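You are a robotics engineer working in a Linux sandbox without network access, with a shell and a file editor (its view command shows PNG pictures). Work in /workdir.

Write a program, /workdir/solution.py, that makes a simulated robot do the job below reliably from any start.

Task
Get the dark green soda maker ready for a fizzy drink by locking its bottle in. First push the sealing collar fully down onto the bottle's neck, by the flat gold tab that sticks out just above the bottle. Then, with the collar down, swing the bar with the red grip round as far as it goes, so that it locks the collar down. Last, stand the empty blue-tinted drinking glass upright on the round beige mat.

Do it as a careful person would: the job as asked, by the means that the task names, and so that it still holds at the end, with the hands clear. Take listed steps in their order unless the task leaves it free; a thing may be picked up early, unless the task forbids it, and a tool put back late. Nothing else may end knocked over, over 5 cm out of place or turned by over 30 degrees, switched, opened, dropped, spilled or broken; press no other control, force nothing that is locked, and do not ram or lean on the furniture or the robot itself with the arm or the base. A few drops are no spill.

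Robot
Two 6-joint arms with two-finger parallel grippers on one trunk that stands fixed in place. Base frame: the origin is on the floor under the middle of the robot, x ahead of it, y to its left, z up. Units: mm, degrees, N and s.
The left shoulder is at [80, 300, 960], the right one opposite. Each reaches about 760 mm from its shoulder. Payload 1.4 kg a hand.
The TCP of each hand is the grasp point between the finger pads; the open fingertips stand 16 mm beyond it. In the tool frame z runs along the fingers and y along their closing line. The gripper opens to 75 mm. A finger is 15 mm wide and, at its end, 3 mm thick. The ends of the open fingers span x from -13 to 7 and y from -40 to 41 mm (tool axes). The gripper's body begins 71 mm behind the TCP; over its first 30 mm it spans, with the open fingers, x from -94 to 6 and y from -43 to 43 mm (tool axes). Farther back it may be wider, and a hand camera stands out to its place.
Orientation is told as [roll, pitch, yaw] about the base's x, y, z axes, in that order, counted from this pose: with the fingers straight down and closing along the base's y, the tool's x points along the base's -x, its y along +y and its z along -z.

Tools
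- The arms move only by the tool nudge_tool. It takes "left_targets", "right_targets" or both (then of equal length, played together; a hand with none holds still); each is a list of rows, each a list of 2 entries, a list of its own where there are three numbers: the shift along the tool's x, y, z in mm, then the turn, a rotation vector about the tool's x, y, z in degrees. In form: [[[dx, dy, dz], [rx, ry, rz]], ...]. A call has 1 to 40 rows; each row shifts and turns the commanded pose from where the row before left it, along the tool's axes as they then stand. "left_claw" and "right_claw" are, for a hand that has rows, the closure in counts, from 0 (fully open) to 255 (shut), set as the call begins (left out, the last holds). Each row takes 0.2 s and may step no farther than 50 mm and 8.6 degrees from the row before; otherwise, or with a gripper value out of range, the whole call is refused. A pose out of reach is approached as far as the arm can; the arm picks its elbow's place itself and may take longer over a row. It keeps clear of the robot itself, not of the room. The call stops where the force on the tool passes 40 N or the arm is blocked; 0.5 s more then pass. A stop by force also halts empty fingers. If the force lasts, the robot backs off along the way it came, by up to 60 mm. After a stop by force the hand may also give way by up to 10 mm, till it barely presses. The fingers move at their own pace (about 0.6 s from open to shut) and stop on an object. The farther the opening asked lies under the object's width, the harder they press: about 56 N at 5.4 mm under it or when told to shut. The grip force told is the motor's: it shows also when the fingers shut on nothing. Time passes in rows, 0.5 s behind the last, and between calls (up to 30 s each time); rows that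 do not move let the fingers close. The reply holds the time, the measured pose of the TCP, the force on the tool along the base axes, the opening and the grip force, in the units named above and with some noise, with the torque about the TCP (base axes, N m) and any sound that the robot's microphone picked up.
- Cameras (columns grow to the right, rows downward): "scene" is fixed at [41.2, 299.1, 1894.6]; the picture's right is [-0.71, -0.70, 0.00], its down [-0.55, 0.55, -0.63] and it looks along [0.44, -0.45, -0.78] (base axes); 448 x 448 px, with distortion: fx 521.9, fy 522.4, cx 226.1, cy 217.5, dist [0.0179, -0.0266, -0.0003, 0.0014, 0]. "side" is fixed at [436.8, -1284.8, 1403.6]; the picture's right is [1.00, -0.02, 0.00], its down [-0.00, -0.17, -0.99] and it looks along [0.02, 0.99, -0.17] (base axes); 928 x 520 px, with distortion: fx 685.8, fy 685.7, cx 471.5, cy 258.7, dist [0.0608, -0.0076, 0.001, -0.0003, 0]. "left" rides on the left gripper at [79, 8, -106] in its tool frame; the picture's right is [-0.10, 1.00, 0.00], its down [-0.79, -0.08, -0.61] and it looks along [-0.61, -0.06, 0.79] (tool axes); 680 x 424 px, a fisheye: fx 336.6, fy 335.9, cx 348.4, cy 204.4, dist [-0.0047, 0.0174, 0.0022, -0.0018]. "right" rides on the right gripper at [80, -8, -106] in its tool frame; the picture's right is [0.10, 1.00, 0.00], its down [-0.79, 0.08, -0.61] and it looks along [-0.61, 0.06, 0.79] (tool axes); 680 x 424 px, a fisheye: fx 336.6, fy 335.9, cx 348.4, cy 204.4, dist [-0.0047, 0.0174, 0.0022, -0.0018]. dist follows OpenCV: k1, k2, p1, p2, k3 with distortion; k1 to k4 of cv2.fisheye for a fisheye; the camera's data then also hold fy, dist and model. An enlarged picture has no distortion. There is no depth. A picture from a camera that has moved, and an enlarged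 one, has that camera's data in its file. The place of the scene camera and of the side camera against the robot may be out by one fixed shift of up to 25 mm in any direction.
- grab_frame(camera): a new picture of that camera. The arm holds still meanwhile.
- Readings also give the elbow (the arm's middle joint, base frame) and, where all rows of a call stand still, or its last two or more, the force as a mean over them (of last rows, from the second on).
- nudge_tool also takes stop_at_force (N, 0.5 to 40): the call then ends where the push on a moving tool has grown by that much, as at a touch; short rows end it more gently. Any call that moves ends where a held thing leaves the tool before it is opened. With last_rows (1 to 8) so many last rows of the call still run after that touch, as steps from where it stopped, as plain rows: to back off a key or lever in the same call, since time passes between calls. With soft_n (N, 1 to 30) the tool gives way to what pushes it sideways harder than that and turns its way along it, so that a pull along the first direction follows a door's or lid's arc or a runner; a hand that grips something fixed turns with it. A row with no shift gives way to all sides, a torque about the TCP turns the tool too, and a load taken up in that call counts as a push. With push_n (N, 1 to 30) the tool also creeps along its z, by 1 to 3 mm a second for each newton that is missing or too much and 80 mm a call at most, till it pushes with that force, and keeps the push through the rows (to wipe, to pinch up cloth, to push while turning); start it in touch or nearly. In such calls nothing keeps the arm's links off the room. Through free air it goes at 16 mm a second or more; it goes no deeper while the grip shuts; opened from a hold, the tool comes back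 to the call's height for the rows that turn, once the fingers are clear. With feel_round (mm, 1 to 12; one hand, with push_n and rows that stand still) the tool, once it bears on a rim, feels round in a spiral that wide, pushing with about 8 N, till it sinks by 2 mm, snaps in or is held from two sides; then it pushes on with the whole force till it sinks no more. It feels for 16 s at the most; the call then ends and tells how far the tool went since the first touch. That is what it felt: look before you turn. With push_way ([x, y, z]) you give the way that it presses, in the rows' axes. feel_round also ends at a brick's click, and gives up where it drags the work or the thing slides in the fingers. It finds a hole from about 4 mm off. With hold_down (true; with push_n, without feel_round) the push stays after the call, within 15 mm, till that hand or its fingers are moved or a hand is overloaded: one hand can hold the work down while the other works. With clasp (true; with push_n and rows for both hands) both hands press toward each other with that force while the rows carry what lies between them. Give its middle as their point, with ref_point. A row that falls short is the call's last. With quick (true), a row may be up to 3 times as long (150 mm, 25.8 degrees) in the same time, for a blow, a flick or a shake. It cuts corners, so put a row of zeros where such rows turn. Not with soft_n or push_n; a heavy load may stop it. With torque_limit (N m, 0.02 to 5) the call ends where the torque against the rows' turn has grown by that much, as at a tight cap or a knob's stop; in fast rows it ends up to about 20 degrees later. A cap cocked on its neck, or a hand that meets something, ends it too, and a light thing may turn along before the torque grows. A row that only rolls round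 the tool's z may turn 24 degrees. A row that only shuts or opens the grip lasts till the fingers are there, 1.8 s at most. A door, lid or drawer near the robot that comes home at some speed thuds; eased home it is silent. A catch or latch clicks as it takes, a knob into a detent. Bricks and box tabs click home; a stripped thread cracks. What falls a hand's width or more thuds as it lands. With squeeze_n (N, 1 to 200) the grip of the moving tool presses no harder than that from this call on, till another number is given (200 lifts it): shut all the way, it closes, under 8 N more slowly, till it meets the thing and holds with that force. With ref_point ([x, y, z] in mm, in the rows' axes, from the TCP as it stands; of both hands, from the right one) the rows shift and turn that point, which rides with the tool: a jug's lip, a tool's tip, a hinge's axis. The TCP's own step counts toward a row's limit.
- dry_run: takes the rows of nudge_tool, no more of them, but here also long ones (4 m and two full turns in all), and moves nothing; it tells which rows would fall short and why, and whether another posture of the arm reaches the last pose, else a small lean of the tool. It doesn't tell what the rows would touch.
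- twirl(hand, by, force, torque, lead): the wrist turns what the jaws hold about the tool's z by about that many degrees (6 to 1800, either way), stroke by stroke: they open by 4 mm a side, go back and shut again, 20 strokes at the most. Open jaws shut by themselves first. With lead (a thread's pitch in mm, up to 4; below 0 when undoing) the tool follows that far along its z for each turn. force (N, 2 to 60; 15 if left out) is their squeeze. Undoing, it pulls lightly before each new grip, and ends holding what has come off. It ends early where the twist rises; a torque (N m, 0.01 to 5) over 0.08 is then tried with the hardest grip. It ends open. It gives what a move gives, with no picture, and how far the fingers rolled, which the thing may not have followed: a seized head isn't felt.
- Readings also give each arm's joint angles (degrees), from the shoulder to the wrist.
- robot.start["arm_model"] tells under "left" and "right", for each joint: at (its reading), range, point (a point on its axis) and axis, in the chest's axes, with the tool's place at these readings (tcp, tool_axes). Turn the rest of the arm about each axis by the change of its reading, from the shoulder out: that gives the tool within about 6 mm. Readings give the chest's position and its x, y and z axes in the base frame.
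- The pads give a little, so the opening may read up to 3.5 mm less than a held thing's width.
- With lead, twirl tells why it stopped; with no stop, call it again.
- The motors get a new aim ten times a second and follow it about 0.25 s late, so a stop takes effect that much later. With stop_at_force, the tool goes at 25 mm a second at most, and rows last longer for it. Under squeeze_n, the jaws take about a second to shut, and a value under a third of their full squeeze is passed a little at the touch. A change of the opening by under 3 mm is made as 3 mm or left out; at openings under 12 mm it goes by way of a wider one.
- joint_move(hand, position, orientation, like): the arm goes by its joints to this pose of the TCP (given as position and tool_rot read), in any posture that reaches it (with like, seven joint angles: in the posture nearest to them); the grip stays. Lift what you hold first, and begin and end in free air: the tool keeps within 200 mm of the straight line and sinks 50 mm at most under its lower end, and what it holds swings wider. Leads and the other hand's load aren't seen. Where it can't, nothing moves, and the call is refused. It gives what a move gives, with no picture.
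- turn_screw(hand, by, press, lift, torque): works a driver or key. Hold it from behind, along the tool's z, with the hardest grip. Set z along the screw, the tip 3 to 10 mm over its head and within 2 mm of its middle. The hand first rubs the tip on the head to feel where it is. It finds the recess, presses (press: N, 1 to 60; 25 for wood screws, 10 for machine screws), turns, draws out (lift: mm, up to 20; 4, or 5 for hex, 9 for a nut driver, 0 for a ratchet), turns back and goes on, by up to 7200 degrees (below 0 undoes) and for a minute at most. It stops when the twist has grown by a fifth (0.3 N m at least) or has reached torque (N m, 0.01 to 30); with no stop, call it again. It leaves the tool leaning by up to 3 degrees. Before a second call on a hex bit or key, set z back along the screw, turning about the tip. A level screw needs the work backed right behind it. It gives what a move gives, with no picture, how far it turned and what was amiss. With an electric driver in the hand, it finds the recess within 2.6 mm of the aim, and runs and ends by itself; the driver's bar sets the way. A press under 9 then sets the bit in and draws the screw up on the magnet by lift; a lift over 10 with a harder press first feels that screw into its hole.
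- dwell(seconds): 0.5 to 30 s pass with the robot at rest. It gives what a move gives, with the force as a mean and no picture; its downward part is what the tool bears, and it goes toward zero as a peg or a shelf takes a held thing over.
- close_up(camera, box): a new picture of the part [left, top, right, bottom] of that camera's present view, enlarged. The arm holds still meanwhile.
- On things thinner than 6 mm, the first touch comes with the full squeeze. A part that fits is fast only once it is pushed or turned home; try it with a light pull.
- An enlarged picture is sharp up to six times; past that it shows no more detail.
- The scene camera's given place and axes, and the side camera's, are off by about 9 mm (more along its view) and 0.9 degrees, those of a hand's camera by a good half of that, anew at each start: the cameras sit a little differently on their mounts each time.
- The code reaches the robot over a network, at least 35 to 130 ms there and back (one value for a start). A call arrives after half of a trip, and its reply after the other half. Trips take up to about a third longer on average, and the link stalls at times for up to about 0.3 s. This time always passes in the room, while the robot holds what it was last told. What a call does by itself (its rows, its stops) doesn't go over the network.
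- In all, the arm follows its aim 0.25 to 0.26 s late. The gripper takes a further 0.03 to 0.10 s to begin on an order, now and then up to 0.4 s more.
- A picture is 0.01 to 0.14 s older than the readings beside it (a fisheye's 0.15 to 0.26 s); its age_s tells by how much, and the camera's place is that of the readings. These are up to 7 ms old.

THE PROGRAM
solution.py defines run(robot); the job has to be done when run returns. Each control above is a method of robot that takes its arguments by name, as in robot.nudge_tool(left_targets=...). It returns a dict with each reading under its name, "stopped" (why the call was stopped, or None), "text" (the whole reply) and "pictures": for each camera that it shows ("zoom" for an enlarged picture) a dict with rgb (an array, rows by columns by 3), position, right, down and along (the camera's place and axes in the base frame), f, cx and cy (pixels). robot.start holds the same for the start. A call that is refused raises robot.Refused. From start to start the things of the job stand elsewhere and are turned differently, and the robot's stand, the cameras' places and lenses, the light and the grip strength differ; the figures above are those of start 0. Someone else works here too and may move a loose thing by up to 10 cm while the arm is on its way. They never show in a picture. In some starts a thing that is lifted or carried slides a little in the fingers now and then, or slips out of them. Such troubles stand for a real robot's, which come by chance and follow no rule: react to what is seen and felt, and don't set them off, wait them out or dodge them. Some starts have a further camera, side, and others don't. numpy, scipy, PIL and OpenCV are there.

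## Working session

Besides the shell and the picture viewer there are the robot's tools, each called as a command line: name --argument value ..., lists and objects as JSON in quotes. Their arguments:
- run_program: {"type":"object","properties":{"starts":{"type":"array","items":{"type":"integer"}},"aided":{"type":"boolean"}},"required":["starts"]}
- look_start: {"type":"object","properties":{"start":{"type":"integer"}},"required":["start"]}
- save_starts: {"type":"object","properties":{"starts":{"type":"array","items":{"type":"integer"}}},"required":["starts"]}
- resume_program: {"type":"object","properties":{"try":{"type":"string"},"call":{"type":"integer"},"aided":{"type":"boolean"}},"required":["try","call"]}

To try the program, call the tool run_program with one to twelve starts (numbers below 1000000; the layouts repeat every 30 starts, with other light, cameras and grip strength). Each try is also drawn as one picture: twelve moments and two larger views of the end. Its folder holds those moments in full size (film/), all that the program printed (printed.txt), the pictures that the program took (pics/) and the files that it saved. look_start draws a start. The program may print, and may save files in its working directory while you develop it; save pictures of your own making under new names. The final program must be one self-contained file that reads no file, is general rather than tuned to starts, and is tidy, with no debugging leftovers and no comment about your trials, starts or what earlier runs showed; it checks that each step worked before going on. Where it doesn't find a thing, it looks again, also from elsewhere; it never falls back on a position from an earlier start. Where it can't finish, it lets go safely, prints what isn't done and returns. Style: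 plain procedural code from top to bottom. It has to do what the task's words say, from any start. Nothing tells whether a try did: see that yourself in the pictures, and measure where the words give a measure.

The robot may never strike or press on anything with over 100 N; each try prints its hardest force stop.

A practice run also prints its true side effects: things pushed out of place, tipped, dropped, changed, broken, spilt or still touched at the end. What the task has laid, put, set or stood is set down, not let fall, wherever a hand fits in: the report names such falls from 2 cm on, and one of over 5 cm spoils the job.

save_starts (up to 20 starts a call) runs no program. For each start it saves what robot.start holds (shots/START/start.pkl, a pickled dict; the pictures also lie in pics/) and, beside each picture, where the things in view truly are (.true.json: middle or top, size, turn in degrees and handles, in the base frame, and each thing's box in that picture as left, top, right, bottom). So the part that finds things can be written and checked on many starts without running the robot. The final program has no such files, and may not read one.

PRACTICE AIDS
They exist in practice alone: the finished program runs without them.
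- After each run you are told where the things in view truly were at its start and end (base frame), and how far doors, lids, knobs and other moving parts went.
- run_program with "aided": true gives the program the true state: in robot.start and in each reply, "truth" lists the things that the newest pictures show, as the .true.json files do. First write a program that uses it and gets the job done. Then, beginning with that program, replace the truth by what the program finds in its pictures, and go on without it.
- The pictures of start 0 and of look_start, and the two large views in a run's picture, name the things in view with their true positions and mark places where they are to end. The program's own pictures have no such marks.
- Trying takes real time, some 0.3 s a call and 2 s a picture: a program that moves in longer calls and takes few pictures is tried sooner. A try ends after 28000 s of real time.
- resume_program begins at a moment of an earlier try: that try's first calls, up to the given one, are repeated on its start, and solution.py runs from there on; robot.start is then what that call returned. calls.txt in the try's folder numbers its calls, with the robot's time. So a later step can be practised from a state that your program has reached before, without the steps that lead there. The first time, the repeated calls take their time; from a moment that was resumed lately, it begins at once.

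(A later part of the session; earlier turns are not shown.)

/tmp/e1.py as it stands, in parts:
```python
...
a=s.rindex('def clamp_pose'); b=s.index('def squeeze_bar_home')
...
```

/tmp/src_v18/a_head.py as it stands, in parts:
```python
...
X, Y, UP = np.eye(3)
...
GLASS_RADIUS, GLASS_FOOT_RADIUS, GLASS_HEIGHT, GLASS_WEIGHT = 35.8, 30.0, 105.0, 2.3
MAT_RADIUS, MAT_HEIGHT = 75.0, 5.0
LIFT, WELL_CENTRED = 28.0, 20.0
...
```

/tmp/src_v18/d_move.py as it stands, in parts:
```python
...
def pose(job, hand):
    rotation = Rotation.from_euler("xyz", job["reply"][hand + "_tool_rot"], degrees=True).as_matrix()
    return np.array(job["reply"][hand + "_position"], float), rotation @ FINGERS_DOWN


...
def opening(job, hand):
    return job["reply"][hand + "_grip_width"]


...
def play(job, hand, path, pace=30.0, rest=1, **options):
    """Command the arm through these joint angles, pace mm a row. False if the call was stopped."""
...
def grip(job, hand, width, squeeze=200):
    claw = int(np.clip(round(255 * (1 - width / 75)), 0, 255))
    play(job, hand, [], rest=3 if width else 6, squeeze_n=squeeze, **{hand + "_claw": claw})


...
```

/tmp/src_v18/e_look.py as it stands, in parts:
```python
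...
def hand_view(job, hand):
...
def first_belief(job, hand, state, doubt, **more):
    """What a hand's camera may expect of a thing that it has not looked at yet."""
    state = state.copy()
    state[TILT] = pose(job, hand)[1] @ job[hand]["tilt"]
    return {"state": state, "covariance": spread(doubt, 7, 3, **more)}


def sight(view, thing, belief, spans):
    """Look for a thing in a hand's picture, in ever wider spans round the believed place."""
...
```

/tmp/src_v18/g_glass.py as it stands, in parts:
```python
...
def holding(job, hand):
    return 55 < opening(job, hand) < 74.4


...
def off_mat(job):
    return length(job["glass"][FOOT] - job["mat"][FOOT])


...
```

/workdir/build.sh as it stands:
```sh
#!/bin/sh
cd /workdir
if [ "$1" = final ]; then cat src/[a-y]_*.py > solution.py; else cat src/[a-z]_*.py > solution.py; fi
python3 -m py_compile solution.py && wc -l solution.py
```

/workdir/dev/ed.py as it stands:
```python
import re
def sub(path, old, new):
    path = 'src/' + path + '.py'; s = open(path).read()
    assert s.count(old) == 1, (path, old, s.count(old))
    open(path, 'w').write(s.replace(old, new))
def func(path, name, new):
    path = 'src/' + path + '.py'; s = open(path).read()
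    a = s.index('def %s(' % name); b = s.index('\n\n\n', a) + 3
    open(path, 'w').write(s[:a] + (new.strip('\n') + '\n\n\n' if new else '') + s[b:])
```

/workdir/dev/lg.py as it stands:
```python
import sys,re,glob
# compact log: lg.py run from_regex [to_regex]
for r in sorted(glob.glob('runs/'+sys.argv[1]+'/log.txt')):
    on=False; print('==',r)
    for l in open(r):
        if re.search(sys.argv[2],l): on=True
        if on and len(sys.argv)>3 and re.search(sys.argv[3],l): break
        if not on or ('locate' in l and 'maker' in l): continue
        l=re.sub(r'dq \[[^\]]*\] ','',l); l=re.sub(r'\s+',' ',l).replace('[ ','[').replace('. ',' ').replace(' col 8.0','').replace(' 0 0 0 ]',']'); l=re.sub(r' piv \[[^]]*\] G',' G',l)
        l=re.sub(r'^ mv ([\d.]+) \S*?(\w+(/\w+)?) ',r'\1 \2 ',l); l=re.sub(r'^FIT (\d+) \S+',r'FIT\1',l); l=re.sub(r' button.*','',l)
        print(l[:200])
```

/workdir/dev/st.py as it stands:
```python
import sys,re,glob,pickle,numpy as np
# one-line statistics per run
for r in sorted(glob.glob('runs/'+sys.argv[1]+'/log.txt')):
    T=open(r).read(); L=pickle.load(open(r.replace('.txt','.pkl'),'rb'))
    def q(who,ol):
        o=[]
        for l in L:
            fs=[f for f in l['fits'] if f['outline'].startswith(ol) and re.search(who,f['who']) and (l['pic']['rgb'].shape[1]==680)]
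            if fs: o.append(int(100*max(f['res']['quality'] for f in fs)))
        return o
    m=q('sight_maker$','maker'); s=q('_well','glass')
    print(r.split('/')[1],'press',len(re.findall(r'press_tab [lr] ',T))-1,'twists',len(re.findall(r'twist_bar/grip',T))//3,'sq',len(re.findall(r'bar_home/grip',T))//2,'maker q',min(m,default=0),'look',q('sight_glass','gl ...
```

View /workdir/pics/m.png

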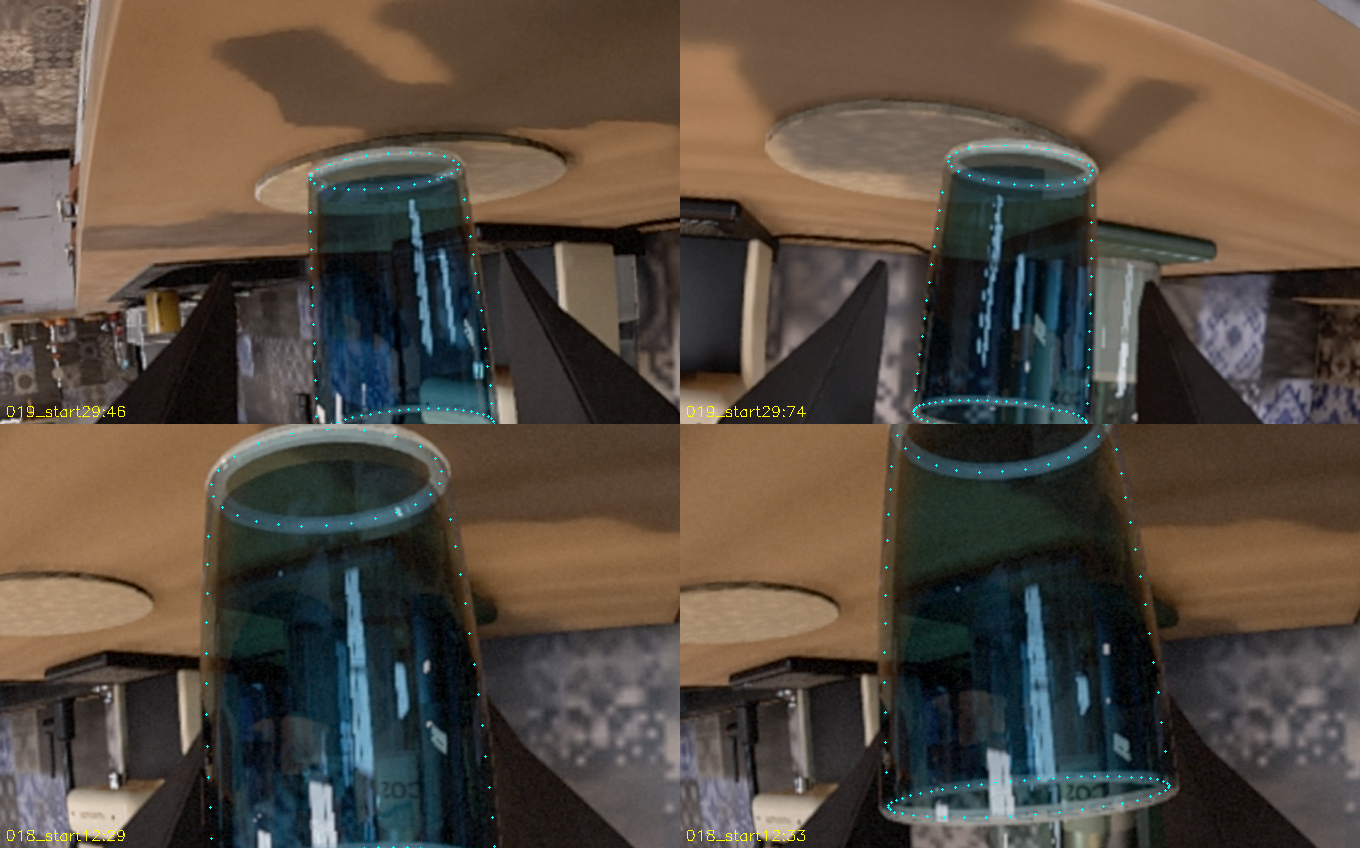

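```bash
cd /workdir && cat > dev/t12.py <<'E'
import sys,re,glob
rows=[]
for r in sorted(glob.glob('runs/'+sys.argv[1]+'/log.txt')):
    for l in open(r):
        m=re.match(r'FIT (\d+) (\S+) glass \[(.*?)\] q (\S+) rim (\d+)/(\d+) bottom (\d+)/(\d+) walls (\d+)/(\d+)',l)
        if m:
            q=float(m[4]); a=list(map(int,m.groups()[4:]))
            old=(a[2]>85 and a[4]>40) or (q>0.6 and a[0]>max(40,.55*a[1]))
            if not old and q>0.55: rows.append((q,r.split('/')[1],m[1],m[2][:10],a,[round(float(x)) for x in m[3].split()[:6]]))
seen=set()
for r in sorted(rows):
    if (r[1],r[2]) in seen: continue
    seen.add((r[1],r[2]))
    if r[0]<0.74: print(*r)
print(len(rows),sum(r[0]>=0.74 for r in rows))
E
python3 dev/t12.py '01[789]*'
```

```text
0.56 019_start27 33 y/sits_wel [29, 72, 45, 70, 50, 58] [490, 11, 949, -1, 1, 0]
0.56 019_start29 80 y/sits_wel [18, 66, 83, 100, 41, 58] [444, -219, 965, -2, 5, 2]
0.57 017_start25 38 find/searc [77, 100, 20, 79, 37, 91] [840, -34, 935, 0, 0, 0]
0.57 019_start28 28 y/sits_wel [35, 70, 70, 100, 41, 79] [552, 192, 961, 4, 4, -1]
0.57 019_start28 34 y/sits_wel [14, 62, 70, 91, 58, 62] [521, -94, 973, 6, 6, -1]
0.57 019_start29 42 y/sits_wel [27, 64, 45, 91, 58, 58] [428, -214, 1001, 4, 0, -1]
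0.58 017_start25 24 /take_glas [64, 100, 0, 0, 41, 95] [765, -22, 961, 3, 8, -11]
0.58 017_start25 30 find/searc [77, 100, 20, 87, 50, 100] [845, -32, 935, 0, 0, 0]
0.58 017_start25 36 find/searc [77, 100, 16, 79, 45, 91] [840, -34, 935, 0, 0, 0]
0.58 017_start25 66 find/searc [77, 100, 20, 83, 45, 95] [839, -34, 935, 0, 0, 0]
0.58 019_start21 33 y/sits_wel [37, 52, 33, 100, 33, 41] [456, 27, 957, -3, -5, 4]
0.58 019_start29 35 y/sits_wel [29, 64, 41, 87, 58, 58] [406, -177, 998, 6, 1, -1]
0.59 017_start25 53 find/searc [75, 100, 20, 91, 58, 100] [843, -33, 935, 0, 0, 0]
0.59 017_start25 55 find/searc [75, 100, 20, 91, 58, 100] [844, -33, 935, 0, 0, 0]
0.59 017_start25 72 find/searc [75, 100, 20, 91, 58, 100] [844, -33, 935, 0, 0, 0]
0.59 017_start25 74 find/searc [77, 100, 20, 91, 54, 100] [844, -33, 935, 0, 0, 0]
0.59 018_start10 35 y/sits_wel [10, 54, 62, 70, 58, 62] [492, -132, 976, 6, 5, 1]
0.59 018_start9 30 y/sits_wel [37, 79, 66, 100, 50, 66] [526, 19, 954, 3, 2, 1]
0.59 019_start27 34 y/sits_wel [33, 72, 45, 70, 50, 58] [482, -7, 948, 1, 1, 0]
0.6 017_start25 32 find/searc [77, 100, 20, 87, 58, 100] [845, -32, 935, 0, 0, 0]
0.6 017_start25 44 arch_by_ha [87, 100, 58, 100, 8, 100] [477, -631, 937, 1, 7, 1]
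0.6 017_start25 49 find/searc [77, 100, 20, 83, 54, 95] [840, -34, 935, 0, 0, 0]
0.6 017_start25 61 arch_by_ha [91, 100, 41, 100, 16, 100] [492, -675, 937, 1, 7, 1]
0.61 017_start25 45 sight_glas [45, 100, 25, 29, 83, 100] [833, -46, 916, 2, -2, -7]
0.62 017_start25 62 sight_glas [45, 100, 29, 37, 87, 100] [834, -42, 917, 2, -3, -7]
0.62 018_start12 38 y/sits_wel [25, 64, 54, 79, 66, 66] [424, 10, 951, -1, 7, 5]
0.62 019_start29 34 y/sits_wel [29, 60, 50, 83, 58, 62] [406, -153, 995, 7, 1, -1]
0.63 017_start25 81 sight_glas [43, 100, 16, 16, 95, 100] [835, -33, 919, 2, -3, -4]
0.63 019_start21 34 y/sits_wel [35, 64, 8, 16, 58, 70] [431, -101, 933, 1, -4, 4]
0.63 019_start29 49 /take_glas [47, 100, 79, 100, 70, 87] [409, -198, 955, 4, 1, -1]
0.63 019_start29 58 /take_glas [43, 93, 79, 100, 58, 70] [410, -196, 956, 4, 1, -1]
0.65 019_start21 37 y/sits_wel [22, 43, 54, 70, 37, 54] [404, -214, 955, -2, 1, 4]
0.66 018_start15 32 y/sits_wel [22, 47, 83, 100, 33, 50] [472, -82, 962, -1, -2, 2]
0.67 019_start17 44 y/sits_wel [27, 39, 62, 75, 16, 45] [481, -179, 958, -4, -1, 0]
0.67 019_start29 55 /take_glas [47, 93, 83, 100, 62, 70] [409, -196, 955, 4, 1, -1]
0.68 019_start21 36 y/sits_wel [29, 39, 58, 75, 25, 54] [410, -177, 956, -2, 0, 4]
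0.69 019_start29 46 /take_glas [50, 93, 79, 100, 66, 70] [409, -197, 956, 4, 0, -1]
0.7 019_start29 52 /take_glas [50, 93, 83, 100, 66, 70] [409, -197, 956, 4, 0, -1]
0.72 017_start2 31 y/sits_wel [25, 54, 70, 75, 58, 66] [447, 61, 976, 8, 12, -2]
0.72 019_start21 40 y/sits_wel [25, 39, 66, 70, 33, 58] [443, -270, 958, -2, 1, 3]
0.73 017_start2 35 y/sits_wel [29, 50, 54, 70, 58, 62] [460, -18, 978, 10, 12, -2]
0.73 018_start10 34 y/sits_wel [20, 35, 58, 75, 45, 50] [464, -103, 981, 0, 3, 1]
0.73 019_start26 38 y/sits_wel [20, 41, 70, 75, 45, 58] [528, -100, 961, 0, -2, 3]
217 170
```

```bash
cd /workdir && cat > /tmp/e3.py <<'E'
exec(open('dev/ed.py').read())
func('c_vision','convincing','''
def convincing(thing, found):
    """Whether enough of the thing's outline was matched to believe it."""
    quality, shown, matched = found["quality"], found["shown"], found["matched"]
    if thing != "glass":
        return quality > (0.6 if thing == "mat" else 0.55)
    by_rim = quality > 0.6 and matched["rim"] > max(0.4, 0.55 * shown["rim"])
    by_bottom = quality > 0.64 and matched["bottom"] > 0.5
    without_rim = matched["bottom"] > max(0.75, 1.26 - matched["walls"])
    return matched["walls"] > 0.3 * shown["walls"] and (by_rim or by_bottom or without_rim)
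''')
func('g_glass','sits_well','''
def sits_well(job, hand, hold):
    """See how far the glass has slid down in the fingers. False if it is gone or needs a new grip."""
    shifted = abs(opening(job, hand) - hold["width"]) > 0.45
    if shifted:  # a picture is older than the readings
        play(job, hand, [])
    tcp, axes = pose(job, hand)
    foot = tcp + axes @ hold["seat"]
    job["glass"][:2] = foot[:2]
    if not holding(job, hand):
        return False
    belief = first_belief(job, hand, np.r_[foot - hold["slid"] * UP, np.zeros(6)], 6)
    found = sight(hand_view(job, hand), "glass", belief, (9, 36))
    if found:
        hold["slid"] = max(foot[2] - found["state"][2], 0)
    elif shifted:
        hold["slid"] = LIFT
    hold["width"] = opening(job, hand)
    return hold["slid"] < LIFT / 2 or off_mat(job) < MAT_RADIUS + GLASS_RADIUS
''')
E
python3 /tmp/e3.py && ./build.sh; python3 dev/lg.py 019_start17 'move_glass' | grep -v "take_glass\|slide/settle\|FIT\|back_out\|let_go" | cut -c1-130 | head -40; grep -c . runs/019_start17/log.txt
```

```text
1257 solution.py
== runs/019_start17/log.txt
132.1 move_glass/slide l [440.5 232.4 1013.4] F [0 0 -5] w 68.3 G [430 231.] t1 z956.0 
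135.6 bring_to_goal/carry l [442.6 102.6 1021.1] F [-4 2 -4] w 71.1 G [435 105.] t6 z933.0 
137.0 set_down/slide l [442.4 105.1 1022 ] F [-3 1 -4] w 71.1 G [434 106.] t6 z934.0 
138.6 set_down/slide l [441.7 105.8 1020.5] F [-3 2 -1] w 71.1 G [433 106.] t6 z933.0 
145.9 sight_glass/travel l [328.3 165.1 1094.7] F [-1 1 -2] w 75.1 G [434 112.] t0 z935.0 
161.5 move_glass/slide l [436.4 120.4 1011.8] F [0 1 -5] w 67.7 G [424 117.] t1 z955.0 
164.9 bring_to_goal/carry l [442.6 -11.5 1022 ] F [-4 4 -5] w 70.0 G [439 -17.] t8 z933.0 
166.4 set_down/slide l [443.9 -9.4 1022.2] F [-2 2 -3] w 70.0 G [439 -17.] t8 z933.0 
168.0 set_down/slide l [442.9 -8.5 1021.5] F [-1 1 0] w 70.0 G [438 -16.] t7 z933.0 
175.1 sight_glass/travel l [344.5 74.6 1093.2] F [-4 4 -6] w 75.1 G [442 -13.] t0 z935.0 
190.0 move_glass/slide l [447.1 2.1 1012.8] F [1 0 -5] w 69.4 G [436 -5.] t1 z953.0 
192.8 bring_to_goal/carry l [447.3 -53.5 1021.5] F [-3 3 -5] w 69.4 G [437 -59.] t1 z962.0 
194.2 bring_to_goal/carry l [448.7 -90.8 1022.7] F [-7 8 -6] w 69.4 G [438 -97.] t1 z962.0 
195.8 bring_to_goal/carry l [448.3 -128.5 1023.3] F [-4 4 -4] w 69.4 G [437 -135.] t1 z962.0 
197.7 bring_to_goal/check_mat l [449.9 -126.1 1034.6] F [-7 6 -6] w 69.4 G [436 -134.] t5 z968.0 
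199.5 bring_to_goal/check_mat l [450.1 -130 1013.6] F [8 -9 0] w 69.4 G [439 -137.] t1 z950.0 
201.1 bring_to_goal/carry l [467.6 -152.3 1023.4] F [-5 6 -5] w 69.4 G [457 -158.] t1 z961.0 
203.1 bring_to_goal/carry l [488.6 -177.9 1024.3] F [-8 7 -6] w 69.4 G [480 -186.] t1 z958.0 
205.4 set_down/slide l [493.4 -179.1 1002.6] F [-3 2 -3] w 69.4 G [480 -186.] t1 z940.0 
207.2 set_down/slide l [492.6 -178.3 1001.7] F [-6 6 -3] w 69.4 G [479 -186.] t0 z940.0 
215.3 sight_glass/travel l [404.2 -78 1097.6] F [-5 6 -5] w 75.1 G [479 -185.] t0 z940.0 
221.6 draw_in/travel l [286.3 341.7 1141.6] F [0 -2 0] w 75.1 G [479 -185.] t0 z940.0 
211
```

run_program --starts '[55,85,115,37]' --aided true

```text
start 55: the program ran to its end; ended at 198 s after 150 calls; force stops 0; side effects: none; picture: runs/020_start55/film.png
truly, at the start (base frame, mm): soda maker sealing collar middle [661.0, -150.0, 1187.0], slid to 0.3 (shut 0.0, open 8.0); soda maker lock bar middle [674.0, -209.0, 1194.0], turned to 0.0 degrees (shut 0.0, open 40.0); water glass middle [766.0, 27.0, 988.0], turned 34.0 degrees; round table mat middle [575.0, -357.0, 937.0], turned -59.0 degrees; front ring plus button middle [523.0, 267.0, 941.0], slid to -0.0 (shut 0.0, open 2.0); back ring minus button middle [523.0, 177.0, 941.0], slid to -0.0 (shut 0.0, open 2.0); front ring minus button middle [523.0, 327.0, 941.0], slid to -0.0 (shut 0.0, open 2.0); front ring switch middle [522.0, 359.0, 944.0], turned to -8.0 degrees (shut -8.0, open 8.0); back ring plus button middle [523.0, 117.0, 941.0], slid to -0.0 (shut 0.0, open 2.0); back ring switch middle [522.0, 85.0, 944.0], turned to -8.0 degrees (shut -8.0, open 8.0); cutlery drawer middle [583.0, 190.0, 756.0], slid to 0.0 (shut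 0.0, open 377.0); soda bottle middle [680.0, -150.0, 1062.0], turned -90.0 degrees; pan cupboard door middle [438.0, -330.0, 493.0], turned to 0.0 degrees (shut 0.0, open 90.0); tea towel drawer middle [599.0, 190.0, 560.0], slid to 0.0 (shut 0.0, open 377.0)
truly, at the end (base frame, mm): soda maker sealing collar middle [661.0, -151.0, 1179.0], slid to 8.0 (shut 0.0, open 8.0); soda maker lock bar middle [661.0, -173.0, 1194.0], turned to 40.0 degrees (shut 0.0, open 40.0); water glass middle [572.0, -362.0, 992.0], turned -28.0 degrees; round table mat middle [575.0, -357.0, 937.0], turned -59.0 degrees; front ring switch middle [522.0, 359.0, 944.0], turned to -8.0 degrees (shut -8.0, open 8.0); front ring minus button middle [523.0, 327.0, 941.0], slid to -0.0 (shut 0.0, open 2.0); front ring plus button middle [523.0, 267.0, 941.0], slid to -0.0 (shut 0.0, open 2.0); back ring minus button middle [523.0, 177.0, 941.0], slid to -0.0 (shut 0.0, open 2.0); back ring plus button middle [523.0, 117.0, 941.0], slid to -0.0 (shut 0.0, open 2.0); back ring switch middle [522.0, 85.0, 944.0], turned to -8.0 degrees (shut -8.0, open 8.0)
truly, parts that move: soda maker sealing collar slides from 0 (shut) to 8 (open) mm: 0.3 at the start, 0.3 to 8 on the way, 8 at the end; soda maker lock bar turns from 0 (shut) to 40 (open) degrees: 0 at the start, 0 to 40 on the way, 40 at the end; front ring plus button slides from 0 (shut) to 2 (open) mm: -0 at the start, -0 to -0 on the way, -0 at the end; back ring minus button slides from 0 (shut) to 2 (open) mm: -0 at the start, -0 to -0 on the way, -0 at the end; front ring minus button slides from 0 (shut) to 2 (open) mm: -0 at the start, -0 to -0 on the way, -0 at the end; front ring switch turns from -8 (shut) to 8 (open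) degrees: -8 at the start, -8 to -8 on the way, -8 at the end; back ring plus button slides from 0 (shut) to 2 (open) mm: -0 at the start, -0 to -0 on the way, -0 at the end; back ring switch turns from -8 (shut) to 8 (open) degrees: -8 at the start, -8 to -8 on the way, -8 at the end
The bottle is locked in and the glass stands on the mat.

start 85: the program ran to its end; ended at 198 s after 142 calls; force stops 0; side effects: none; picture: runs/020_start85/film.png
truly, at the start (base frame, mm): soda maker sealing collar middle [661.0, -150.0, 1187.0], slid to 0.3 (shut 0.0, open 8.0); soda maker lock bar middle [674.0, -209.0, 1194.0], turned to 0.0 degrees (shut 0.0, open 40.0); water glass middle [766.0, 27.0, 988.0], turned 34.0 degrees; round table mat middle [575.0, -357.0, 937.0], turned -59.0 degrees; front ring plus button middle [523.0, 267.0, 941.0], slid to -0.0 (shut 0.0, open 2.0); back ring minus button middle [523.0, 177.0, 941.0], slid to -0.0 (shut 0.0, open 2.0); front ring minus button middle [523.0, 327.0, 941.0], slid to -0.0 (shut 0.0, open 2.0); front ring switch middle [522.0, 359.0, 944.0], turned to -8.0 degrees (shut -8.0, open 8.0); back ring plus button middle [523.0, 117.0, 941.0], slid to -0.0 (shut 0.0, open 2.0); back ring switch middle [522.0, 85.0, 944.0], turned to -8.0 degrees (shut -8.0, open 8.0); cutlery drawer middle [583.0, 190.0, 756.0], slid to 0.0 (shut 0.0, open 377.0); soda bottle middle [680.0, -150.0, 1062.0], turned -90.0 degrees; pan cupboard door middle [438.0, -330.0, 493.0], turned to 0.0 degrees (shut 0.0, open 90.0); tea towel drawer middle [599.0, 190.0, 560.0], slid to 0.0 (shut 0.0, open 377.0)
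truly, at the end (base frame, mm): soda maker sealing collar middle [661.0, -150.0, 1179.0], slid to 8.0 (shut 0.0, open 8.0); soda maker lock bar middle [661.0, -172.0, 1194.0], turned to 40.0 degrees (shut 0.0, open 40.0); water glass middle [577.0, -364.0, 992.0], turned -29.0 degrees; round table mat middle [575.0, -357.0, 937.0], turned -59.0 degrees; front ring switch middle [522.0, 359.0, 944.0], turned to -8.0 degrees (shut -8.0, open 8.0); front ring minus button middle [523.0, 327.0, 941.0], slid to -0.0 (shut 0.0, open 2.0); front ring plus button middle [523.0, 267.0, 941.0], slid to -0.0 (shut 0.0, open 2.0); back ring minus button middle [523.0, 177.0, 941.0], slid to -0.0 (shut 0.0, open 2.0); back ring plus button middle [523.0, 117.0, 941.0], slid to -0.0 (shut 0.0, open 2.0); back ring switch middle [522.0, 85.0, 944.0], turned to -8.0 degrees (shut -8.0, open 8.0)
truly, parts that move: soda maker sealing collar slides from 0 (shut) to 8 (open) mm: 0.3 at the start, 0.3 to 8 on the way, 8 at the end; soda maker lock bar turns from 0 (shut) to 40 (open) degrees: 0 at the start, 0 to 40 on the way, 40 at the end; front ring plus button slides from 0 (shut) to 2 (open) mm: -0 at the start, -0 to -0 on the way, -0 at the end; back ring minus button slides from 0 (shut) to 2 (open) mm: -0 at the start, -0 to -0 on the way, -0 at the end; front ring minus button slides from 0 (shut) to 2 (open) mm: -0 at the start, -0 to -0 on the way, -0 at the end; front ring switch turns from -8 (shut) to 8 (open) degrees: -8 at the start, -8 to -8 on the way, -8 at the end; back ring plus button slides from 0 (shut) to 2 (open) mm: -0 at the start, -0 to -0 on the way, -0 at the end; back ring switch turns from -8 (shut) to 8 (open) degrees: -8 at the start, -8 to -8 on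 the way, -8 at the end
The bottle is locked in and the glass stands on the mat.

start 115: the program ran to its end; ended at 249 s after 166 calls; force stops 0; side effects: none; picture: runs/020_start115/film.png
truly, at the start (base frame, mm): soda maker sealing collar middle [661.0, -150.0, 1187.0], slid to 0.3 (shut 0.0, open 8.0); soda maker lock bar middle [674.0, -209.0, 1194.0], turned to 0.0 degrees (shut 0.0, open 40.0); water glass middle [766.0, 27.0, 988.0], turned 34.0 degrees; round table mat middle [575.0, -357.0, 937.0], turned -59.0 degrees; front ring plus button middle [523.0, 267.0, 941.0], slid to -0.0 (shut 0.0, open 2.0); back ring minus button middle [523.0, 177.0, 941.0], slid to -0.0 (shut 0.0, open 2.0); front ring minus button middle [523.0, 327.0, 941.0], slid to -0.0 (shut 0.0, open 2.0); front ring switch middle [522.0, 359.0, 944.0], turned to -8.0 degrees (shut -8.0, open 8.0); back ring plus button middle [523.0, 117.0, 941.0], slid to -0.0 (shut 0.0, open 2.0); back ring switch middle [522.0, 85.0, 944.0], turned to -8.0 degrees (shut -8.0, open 8.0); cutlery drawer middle [583.0, 190.0, 756.0], slid to 0.0 (shut 0.0, open 377.0); soda bottle middle [680.0, -150.0, 1062.0], turned -90.0 degrees; pan cupboard door middle [438.0, -330.0, 493.0], turned to 0.0 degrees (shut 0.0, open 90.0); tea towel drawer middle [599.0, 190.0, 560.0], slid to 0.0 (shut 0.0, open 377.0)
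truly, at the end (base frame, mm): soda maker sealing collar middle [661.0, -150.0, 1179.0], slid to 8.0 (shut 0.0, open 8.0); soda maker lock bar middle [661.0, -172.0, 1194.0], turned to 40.0 degrees (shut 0.0, open 40.0); water glass middle [578.0, -366.0, 992.0], turned -32.0 degrees; round table mat middle [575.0, -357.0, 937.0], turned -59.0 degrees; front ring switch middle [522.0, 359.0, 944.0], turned to -8.0 degrees (shut -8.0, open 8.0); front ring minus button middle [523.0, 327.0, 941.0], slid to -0.0 (shut 0.0, open 2.0); front ring plus button middle [523.0, 267.0, 941.0], slid to -0.0 (shut 0.0, open 2.0); back ring minus button middle [523.0, 177.0, 941.0], slid to -0.0 (shut 0.0, open 2.0); back ring plus button middle [523.0, 117.0, 941.0], slid to -0.0 (shut 0.0, open 2.0); back ring switch middle [522.0, 85.0, 944.0], turned to -8.0 degrees (shut -8.0, open 8.0)
truly, parts that move: soda maker sealing collar slides from 0 (shut) to 8 (open) mm: 0.3 at the start, 0.3 to 8 on the way, 8 at the end; soda maker lock bar turns from 0 (shut) to 40 (open) degrees: 0 at the start, 0 to 40 on the way, 40 at the end; front ring plus button slides from 0 (shut) to 2 (open) mm: -0 at the start, -0 to -0 on the way, -0 at the end; back ring minus button slides from 0 (shut) to 2 (open) mm: -0 at the start, -0 to -0 on the way, -0 at the end; front ring minus button slides from 0 (shut) to 2 (open) mm: -0 at the start, -0 to -0 on the way, -0 at the end; front ring switch turns from -8 (shut) to 8 (open) degrees: -8 at the start, -8 to -8 on the way, -8 at the end; back ring plus button slides from 0 (shut) to 2 (open) mm: -0 at the start, -0 to -0 on the way, -0 at the end; back ring switch turns from -8 (shut) to 8 (open) degrees: -8 at the start, -8 to -8 on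 the way, -8 at the end
The bottle is locked in and the glass stands on the mat.

start 37: the program ran to its end; ended at 217 s after 156 calls; force stops 0; side effects: none; picture: runs/020_start37/film.png
truly, at the start (base frame, mm): soda maker sealing collar middle [661.0, -150.0, 1187.0], slid to 0.3 (shut 0.0, open 8.0); soda maker lock bar middle [674.0, -209.0, 1194.0], turned to 0.0 degrees (shut 0.0, open 40.0); water glass middle [712.0, 23.0, 988.0], turned -150.0 degrees; round table mat middle [578.0, -335.0, 937.0], turned -58.0 degrees; front ring minus button middle [523.0, 327.0, 941.0], slid to -0.0 (shut 0.0, open 2.0); front ring plus button middle [523.0, 267.0, 941.0], slid to -0.0 (shut 0.0, open 2.0); front ring switch middle [522.0, 359.0, 944.0], turned to -8.0 degrees (shut -8.0, open 8.0); back ring minus button middle [523.0, 177.0, 941.0], slid to -0.0 (shut 0.0, open 2.0); back ring plus button middle [523.0, 117.0, 941.0], slid to -0.0 (shut 0.0, open 2.0); back ring switch middle [522.0, 85.0, 944.0], turned to -8.0 degrees (shut -8.0, open 8.0); cutlery drawer middle [583.0, 190.0, 756.0], slid to 0.0 (shut 0.0, open 377.0); soda bottle middle [680.0, -150.0, 1062.0], turned -90.0 degrees; pan cupboard door middle [438.0, -330.0, 493.0], turned to 0.0 degrees (shut 0.0, open 90.0); tea towel drawer middle [599.0, 190.0, 560.0], slid to 0.0 (shut 0.0, open 377.0)
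truly, at the end (base frame, mm): soda maker sealing collar middle [661.0, -152.0, 1179.0], slid to 8.0 (shut 0.0, open 8.0); soda maker lock bar middle [661.0, -174.0, 1194.0], turned to 40.0 degrees (shut 0.0, open 40.0); water glass middle [572.0, -339.0, 992.0], turned 155.0 degrees; round table mat middle [578.0, -335.0, 937.0], turned -57.0 degrees; front ring switch middle [522.0, 359.0, 944.0], turned to -8.0 degrees (shut -8.0, open 8.0); front ring minus button middle [523.0, 327.0, 941.0], slid to -0.0 (shut 0.0, open 2.0); front ring plus button middle [523.0, 267.0, 941.0], slid to -0.0 (shut 0.0, open 2.0); back ring minus button middle [523.0, 177.0, 941.0], slid to -0.0 (shut 0.0, open 2.0); back ring plus button middle [523.0, 117.0, 941.0], slid to -0.0 (shut 0.0, open 2.0); back ring switch middle [522.0, 85.0, 944.0], turned to -8.0 degrees (shut -8.0, open 8.0); soda bottle middle [680.0, -152.0, 1062.0], turned -89.0 degrees
truly, parts that move: soda maker sealing collar slides from 0 (shut) to 8 (open) mm: 0.3 at the start, 0.3 to 8 on the way, 8 at the end; soda maker lock bar turns from 0 (shut) to 40 (open) degrees: 0 at the start, 0 to 40 on the way, 40 at the end; front ring minus button slides from 0 (shut) to 2 (open) mm: -0 at the start, -0 to -0 on the way, -0 at the end; front ring plus button slides from 0 (shut) to 2 (open) mm: -0 at the start, -0 to -0 on the way, -0 at the end; front ring switch turns from -8 (shut) to 8 (open) degrees: -8 at the start, -8 to -8 on the way, -8 at the end; back ring minus button slides from 0 (shut) to 2 (open) mm: -0 at the start, -0 to -0 on the way, -0 at the end; back ring plus button slides from 0 (shut) to 2 (open) mm: -0 at the start, -0 to -0 on the way, -0 at the end; back ring switch turns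 from -8 (shut) to 8 (open) degrees: -8 at the start, -8 to -8 on the way, -8 at the end
The bottle is locked in and the glass stands on the mat.
```

```bash
cd /workdir && python3 dev/st.py '020*'; python3 dev/lg.py 020_start115 'sight_glass' 'draw_in' | grep -v "slide/settle\|FIT\|back_out" | cut -c1-120 | head -50
```

```text
020_start115 press 5 twists 1 sq 1 maker q 71 look [98, 74, 87, 87, 92] take [73, 83, 77, 80] held 65 11 mat [97, 100] byhand 1 stops 1
020_start37 press 1 twists 2 sq 1 maker q 78 look [98, 92, 100] take [91, 91, 85, 81] held 72 11 mat [97, 100] byhand 0 stops 1
020_start55 press 2 twists 1 sq 1 maker q 77 look [92, 90, 92, 95] take [71, 89, 17, 84, 84] held 68 11 mat [83, 100] byhand 0 stops 1
020_start85 press 5 twists 1 sq 1 maker q 77 look [90, 93, 95] take [73, 75, 82, 80] held 67 11 mat [77, 100] byhand 0 stops 1
== runs/020_start115/log.txt
118.7 sight_glass/travel l [667.9 44.6 1099.2] F [-13 5 -6] w 75.0 G [766 27.] t0 z935.0 
```

```bash
cd /workdir && python3 dev/lg.py 020_start115 'sight_glass' 'set_down' | grep -v "slide/settle\|back_out" | cut -c1-130 | head -50;  python3 dev/lg.py 020_start37 'twist_bar' 'squeeze' | grep -v "slide/settle\|back_out" | cut -c1-130 | head -50
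```

```text
== runs/020_start115/log.txt
118.7 sight_glass/travel l [667.9 44.6 1099.2] F [-13 5 -6] w 75.0 G [766 27.] t0 z935.0 
FIT29 glass [784.4 12.7 972.9 1.6 5.8 -2.3] q 0.99 rim 100/100 bottom 58/58 walls 95/100 
123.2 draw_in/travel l [288.9 340.4 1141.3] F [2 0 2] w 75.0 G [766 27.] t0 z935.0 
126.0 view_maker/travel r [496.7 -188.6 1216.2] F [-3 -1 -2] w 74.8 G [766 27.] t0 z935.0 
FIT30 maker [696.4 -169.3 914.9 3.1 -1 -5.5 -0.2 6.1 43 ] q 0.95 head 100/100 tab 82/100 grip 100/100
FIT30 maker [697.6 -168.8 916.5 2.5 -1.5 -5.3 -0.2 6.9 42.8] q 0.95 head 100/100 tab 89/100 grip 95/100
132.2 sight_glass/travel r [598.2 -81.4 1049.4] F [-2 0 1] w 74.8 G [766 27.] t0 z935.0 
FIT31 glass [781.1 -1.8 911.6 1.4 0.4 -6.2] q 0.75 rim 60/100 bottom 37/45 walls 100/100 
138.0 draw_in/travel r [285.8 -340.8 1139.3] F [-1 2 -3] w 74.8 G [766 27.] t0 z935.0 
142.4 view_maker/travel l [545.4 -101.3 1219.7] F [1 -2 3] w 75.0 G [766 27.] t0 z935.0 
FIT32 maker [669.3 -158.6 968.9 4.3 6.3 -1.1 -0.4 6.5 40 ] q 0.90 head 65/79 tab 96/100 grip 91/100 foot 0/0 
FIT32 maker [670.9 -161.5 971 4 6 -1.7 -0.3 7.1 40.1] q 0.93 head 68/79 tab 100/100 grip 95/100 foot 0/0 
145.4 sight_glass/travel l [631.1 50.7 1098 ] F [-2 1 0] w 75.0 G [766 27.] t0 z935.0 
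FIT33 glass [775.7 12.5 963.7 2.3 7.6 -2.6] q 0.88 rim 79/100 bottom 100/100 walls 91/100 
148.4 take_glass/travel l [688 37.6 1073.8] F [4 -3 2] w 75.0 G [766 27.] t0 z935.0 
FIT34 glass [768.1 18.3 974.3 2.6 7.1 -1.8] q 0.74 rim 75/100 bottom 0/0 walls 70/100 
150.2 take_glass/slide l [708.3 34.2 1091.5] F [-13 5 -3] w 75.0 G [766 27.] t0 z935.0 
FIT35 glass [764.8 20.1 973.1 2.5 7.3 -1.5] q 0.83 rim 77/100 bottom 0/0 walls 70/70 
153.6 take_glass/slide l [716.1 33.4 1085.7] F [-8 2 -1] w 75.0 G [766 27.] t0 z935.0 
159.1 take_glass/slide l [744.5 22.7 1062.8] F [0 1 1] w 75.0 G [766 27.] t0 z935.0 
164.6 take_glass/grip l [749.4 27.4 1041.5] F [-1 0 8] w 61.8 G [766 25.] t0 z935.0 
168.5 move_glass/slide l [738.2 26.8 1053.3] F [-3 2 -4] w 61.6 G [757 28.] t1 z942.0 
FIT36 glass [756.5 21.9 968.7 3.4 9.6 -1.4] q 0.67 rim 56/60 bottom 16/62 walls 37/66 
176.4 bring_to_goal/carry l [618.1 -21.1 1088 ] F [6 -3 -1] w 61.5 G [662 -25.] t5 z981.0 
FIT37 glass [637.3 -31.8 1014.7 6.5 12.2 -1.6] q 0.74 rim 54/62 bottom 25/70 walls 58/62 
178.8 bring_to_goal/carry l [511.6 -82.4 1100.9] F [-4 4 -2] w 61.5 G [554 -91.] t6 z996.0 
FIT38 glass [536.2 -102.1 1034 7.8 10.5 -1.7] q 0.81 rim 56/68 bottom 70/100 walls 50/50 
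180.6 bring_to_goal/carry l [492.3 -155.1 1097.1] F [-5 4 -4] w 61.5 G [534 -165.] t6 z991.0 
FIT39 glass [512.9 -176.7 1031.6 8.9 7.9 -1.8] q 0.65 rim 39/68 bottom 75/100 walls 33/50 
== runs/020_start37/log.txt
34.0 line_up/travel r [603.8 -277.3 1200.1] F [-5 1 -3] w 74.9 bar 0.0 piv [718.0, -172.0] yaw 0.0 
FIT7 maker [675.2 -153.5 950.5 1.2 3.8 -5.4 -4.8 8.4 0.1] q 0.84 head 84/92 tab 82/100 grip 75/100 foot 0/0 
FIT7 maker [673.9 -155.5 948.9 1.1 3.8 -5.6 -4.6 8 0.5] q 0.87 head 82/92 tab 94/100 grip 75/100 foot 0/0 
36.0 twist_bar/grip r [603.6 -277.9 1201.7] F [-4 2 -1] w 31.7 bar 0.0 piv [718.0, -172.0] yaw 0.0 
37.4 twist_bar/slide r [610.7 -256.3 1195.3] F [4 -1 1] w 31.7 bar 0.0 piv [718.0, -172.0] yaw 0.0 
40.3 twist_bar/slide r [631.6 -232.1 1202.6] F [-7 0 -3] w 31.7 bar 0.0 piv [718.0, -172.0] yaw 0.0 
45.1 twist_bar/grip r [635.2 -231.6 1190.3] F [3 -1 0] w 11.8 bar -0.0 piv [718.0, -172.0] yaw 0.0 
46.8 lock_bar/twist_bar r [636 -231.7 1184.8] F [-1 -1 7] w 11.8 bar 0.0 piv [718.0, -172.0] yaw 0.0 
FIT8 maker [673.2 -154.7 947.3 1.6 3.7 -5.6 -5.8 5.2 4.3] q 0.92 head 53/58 tab 97/100 grip 12/20 foot 0/0 
FIT8 maker [673.2 -155.1 947.8 1.5 3.5 -5.6 -5.4 6.3 12.3] q 0.87 head 54/65 tab 97/100 grip 0/0 foot 0/0 
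48.4 lock_bar/twist_bar r [633.3 -226.7 1185.5] F [6 -2 11] w 11.8 bar 3.0 piv [718.0, -172.0] yaw 0.0 
FIT9 maker [672.4 -154.2 946.9 1.5 3.5 -5.6 -5.6 4.6 25 ] q 0.87 head 58/61 tab 91/100 grip 0/16 foot 0/0 
FIT9 maker [672.3 -154.4 948 1.5 3.2 -5.6 -5.4 6.1 10 ] q 0.86 head 57/60 tab 91/100 grip 0/0 foot 0/0 
50.0 lock_bar/twist_bar r [628.5 -219.3 1185.9] F [4 -1 10] w 11.8 bar 8.5 piv [718.0, -172.0] yaw 0.0 
FIT10 maker [672.3 -154.1 947.7 1.4 3.6 -5.6 -5.6 4.7 22.5] q 0.83 head 48/57 tab 96/100 grip 0/0 foot 0/0 
FIT10 maker [672.3 -154.1 948.8 1.5 3.3 -5.6 -5.6 5.8 15 ] q 0.85 head 52/58 tab 96/100 grip 0/0 foot 0/0 
51.7 lock_bar/twist_bar r [624.7 -211.1 1186.2] F [6 0 10] w 11.8 bar 14.2 piv [718.0, -172.0] yaw 0.0 
FIT11 maker [672.2 -153.5 949 1.1 3.4 -5.6 -5.7 5.3 20 ] q 0.84 head 48/54 tab 100/100 grip 0/0 foot 0/0 
FIT11 maker [672.2 -153.6 950 1.1 3.2 -5.6 -5.6 6.3 20 ] q 0.84 head 51/57 tab 96/100 grip 0/0 foot 0/0 
53.2 lock_bar/twist_bar r [621.6 -202.9 1186 ] F [1 -3 10] w 11.8 bar 19.5 piv [718.0, -172.0] yaw 0.0 
FIT12 maker [671.8 -153.9 948.4 0.7 3.7 -5.7 -5.6 5.4 25 ] q 0.77 head 42/48 tab 93/100 grip 0/0 foot 0/0 
FIT12 maker [671.9 -153.8 949.6 0.8 3.4 -5.6 -5.6 6.5 17.5] q 0.79 head 45/45 tab 93/100 grip 0/12 foot 0/0 
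54.8 lock_bar/twist_bar r [619.6 -194.7 1186.1] F [0 -2 10] w 11.8 bar 24.8 piv [718.0, -172.0] yaw 0.0 
56.5 lock_bar/twist_bar r [618.9 -194 1192.6] F [-1 0 1] w 11.8 bar 25.3 piv [718.0, -172.0] yaw 0.0 
57.9 twist_bar/grip r [618.9 -193.9 1192.7] F [0 -1 1] w 23.8 bar 25.3 piv [718.0, -172.0] yaw 0.0 
63.0 view_maker/travel r [557.7 -162.7 1240 ] F [-5 -1 -4] w 23.8 bar 25.3 piv [718.0, -172.0] yaw 0.0 
64.6 view_maker/grip r [557.8 -162.9 1240 ] F [-3 -1 -3] w 74.6 bar 25.3 piv [718.0, -172.0] yaw 0.0 
FIT14 maker [668 -157.8 951.4 -1.2 4.2 -4.7 -3.9 5.5 26.8] q 0.91 head 72/88 tab 94/100 grip 83/83
FIT14 maker [669.6 -157.3 951.7 -1.4 4.3 -4.9 -3.9 6 26.5] q 0.92 head 73/88 tab 95/100 grip 83/83
71.8 line_up/travel r [558.2 -211.3 1202.7] F [0 1 3] w 74.6 bar 25.3 piv [718.0, -172.0] yaw 0.0 
FIT15 maker [668.7 -160.1 952.2 -0.7 4.5 -5 -3.8 5.7 25.6] q 0.86 head 77/86 tab 96/100 grip 66/100 foot 0/0 
FIT15 maker [668.8 -159.9 952.9 -0.8 4.3 -4.9 -3.7 6.1 25.6] q 0.86 head 75/86 tab 96/100 grip 70/100 foot 0/0 
73.9 twist_bar/grip r [558.5 -211.5 1203.6] F [1 0 1] w 31.9 bar 25.3 piv [718.0, -172.0] yaw 0.0 
75.0 twist_bar/slide r [576.7 -211.2 1200.2] F [-4 0 -2] w 31.9 bar 25.3 piv [718.0, -172.0] yaw 0.0 
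77.0 twist_bar/slide r [609.8 -203.2 1204.5] F [-4 -1 -2] w 31.9 bar 25.3 piv [718.0, -172.0] yaw 0.0 
79.9 twist_bar/grip r [611.5 -198.9 1202.6] F [-4 -2 0] w 12.5 bar 24.9 piv [718.0, -172.0] yaw 0.0 
82.2 lock_bar/twist_bar r [612.1 -199 1194.2] F [1 0 12] w 12.5 bar 24.9 piv [718.0, -172.0] yaw 0.0 
FIT16 maker [670.7 -155.2 947.2 0.1 3.4 -4.6 -4.6 6.3 28.9] q 0.83 head 45/51 tab 96/100 grip 8/37 foot 0/0 
FIT16 maker [670.7 -155.1 948.7 0.1 3.2 -4.6 -4.4 7.8 20.2] q 0.83 head 44/55 tab 96/100 grip 12/33 foot 0/0 
83.9 lock_bar/twist_bar r [611.4 -192.3 1193.8] F [1 -2 13] w 12.7 bar 27.8 piv [718.0, -172.0] yaw 0.0 
85.8 lock_bar/twist_bar r [610.9 -194.2 1202.6] F [-3 0 0] w 12.7 bar 27.8 piv [718.0, -172.0] yaw 0.0 
87.2 twist_bar/grip r [610.9 -194.2 1202.2] F [-2 0 -1] w 23.8 bar 27.8 piv [718.0, -172.0] yaw 0.0 
96.1 view_maker/travel r [553.9 -169.2 1233.8] F [-4 -2 -4] w 23.8 bar 27.8 piv [718.0, -172.0] yaw 0.0 
97.7 view_maker/grip r [554.4 -167.9 1234.9] F [-4 -1 -5] w 74.4 bar 27.8 piv [718.0, -172.0] yaw 0.0 
FIT17 maker [671.6 -155.6 951.7 -1.5 4.4 -4.6 -3.5 6.3 28.5] q 0.94 head 76/86 tab 100/100 grip 87/87
FIT17 maker [672.1 -155.5 951.8 -1.5 4.4 -4.6 -3.6 6.4 28.4] q 0.94 head 73/86 tab 100/100 grip 87/87
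104.9 line_up/travel r [545.7 -167.7 1202 ] F [-1 -1 2] w 74.4 bar 27.8 piv [718.0, -172.0] yaw 0.0 
FIT18 maker [668.2 -156.4 953.2 -1.6 4.3 -4.6 -3.7 6.1 27.7] q 0.86 head 80/100 tab 100/100 grip 79/100 foot 0/0 
FIT18 maker [668.2 -156.3 953.7 -1.7 4 -4.5 -3.6 6.5 27.8] q 0.86 head 80/100 tab 100/100 grip 79/100 foot 0/0 
```

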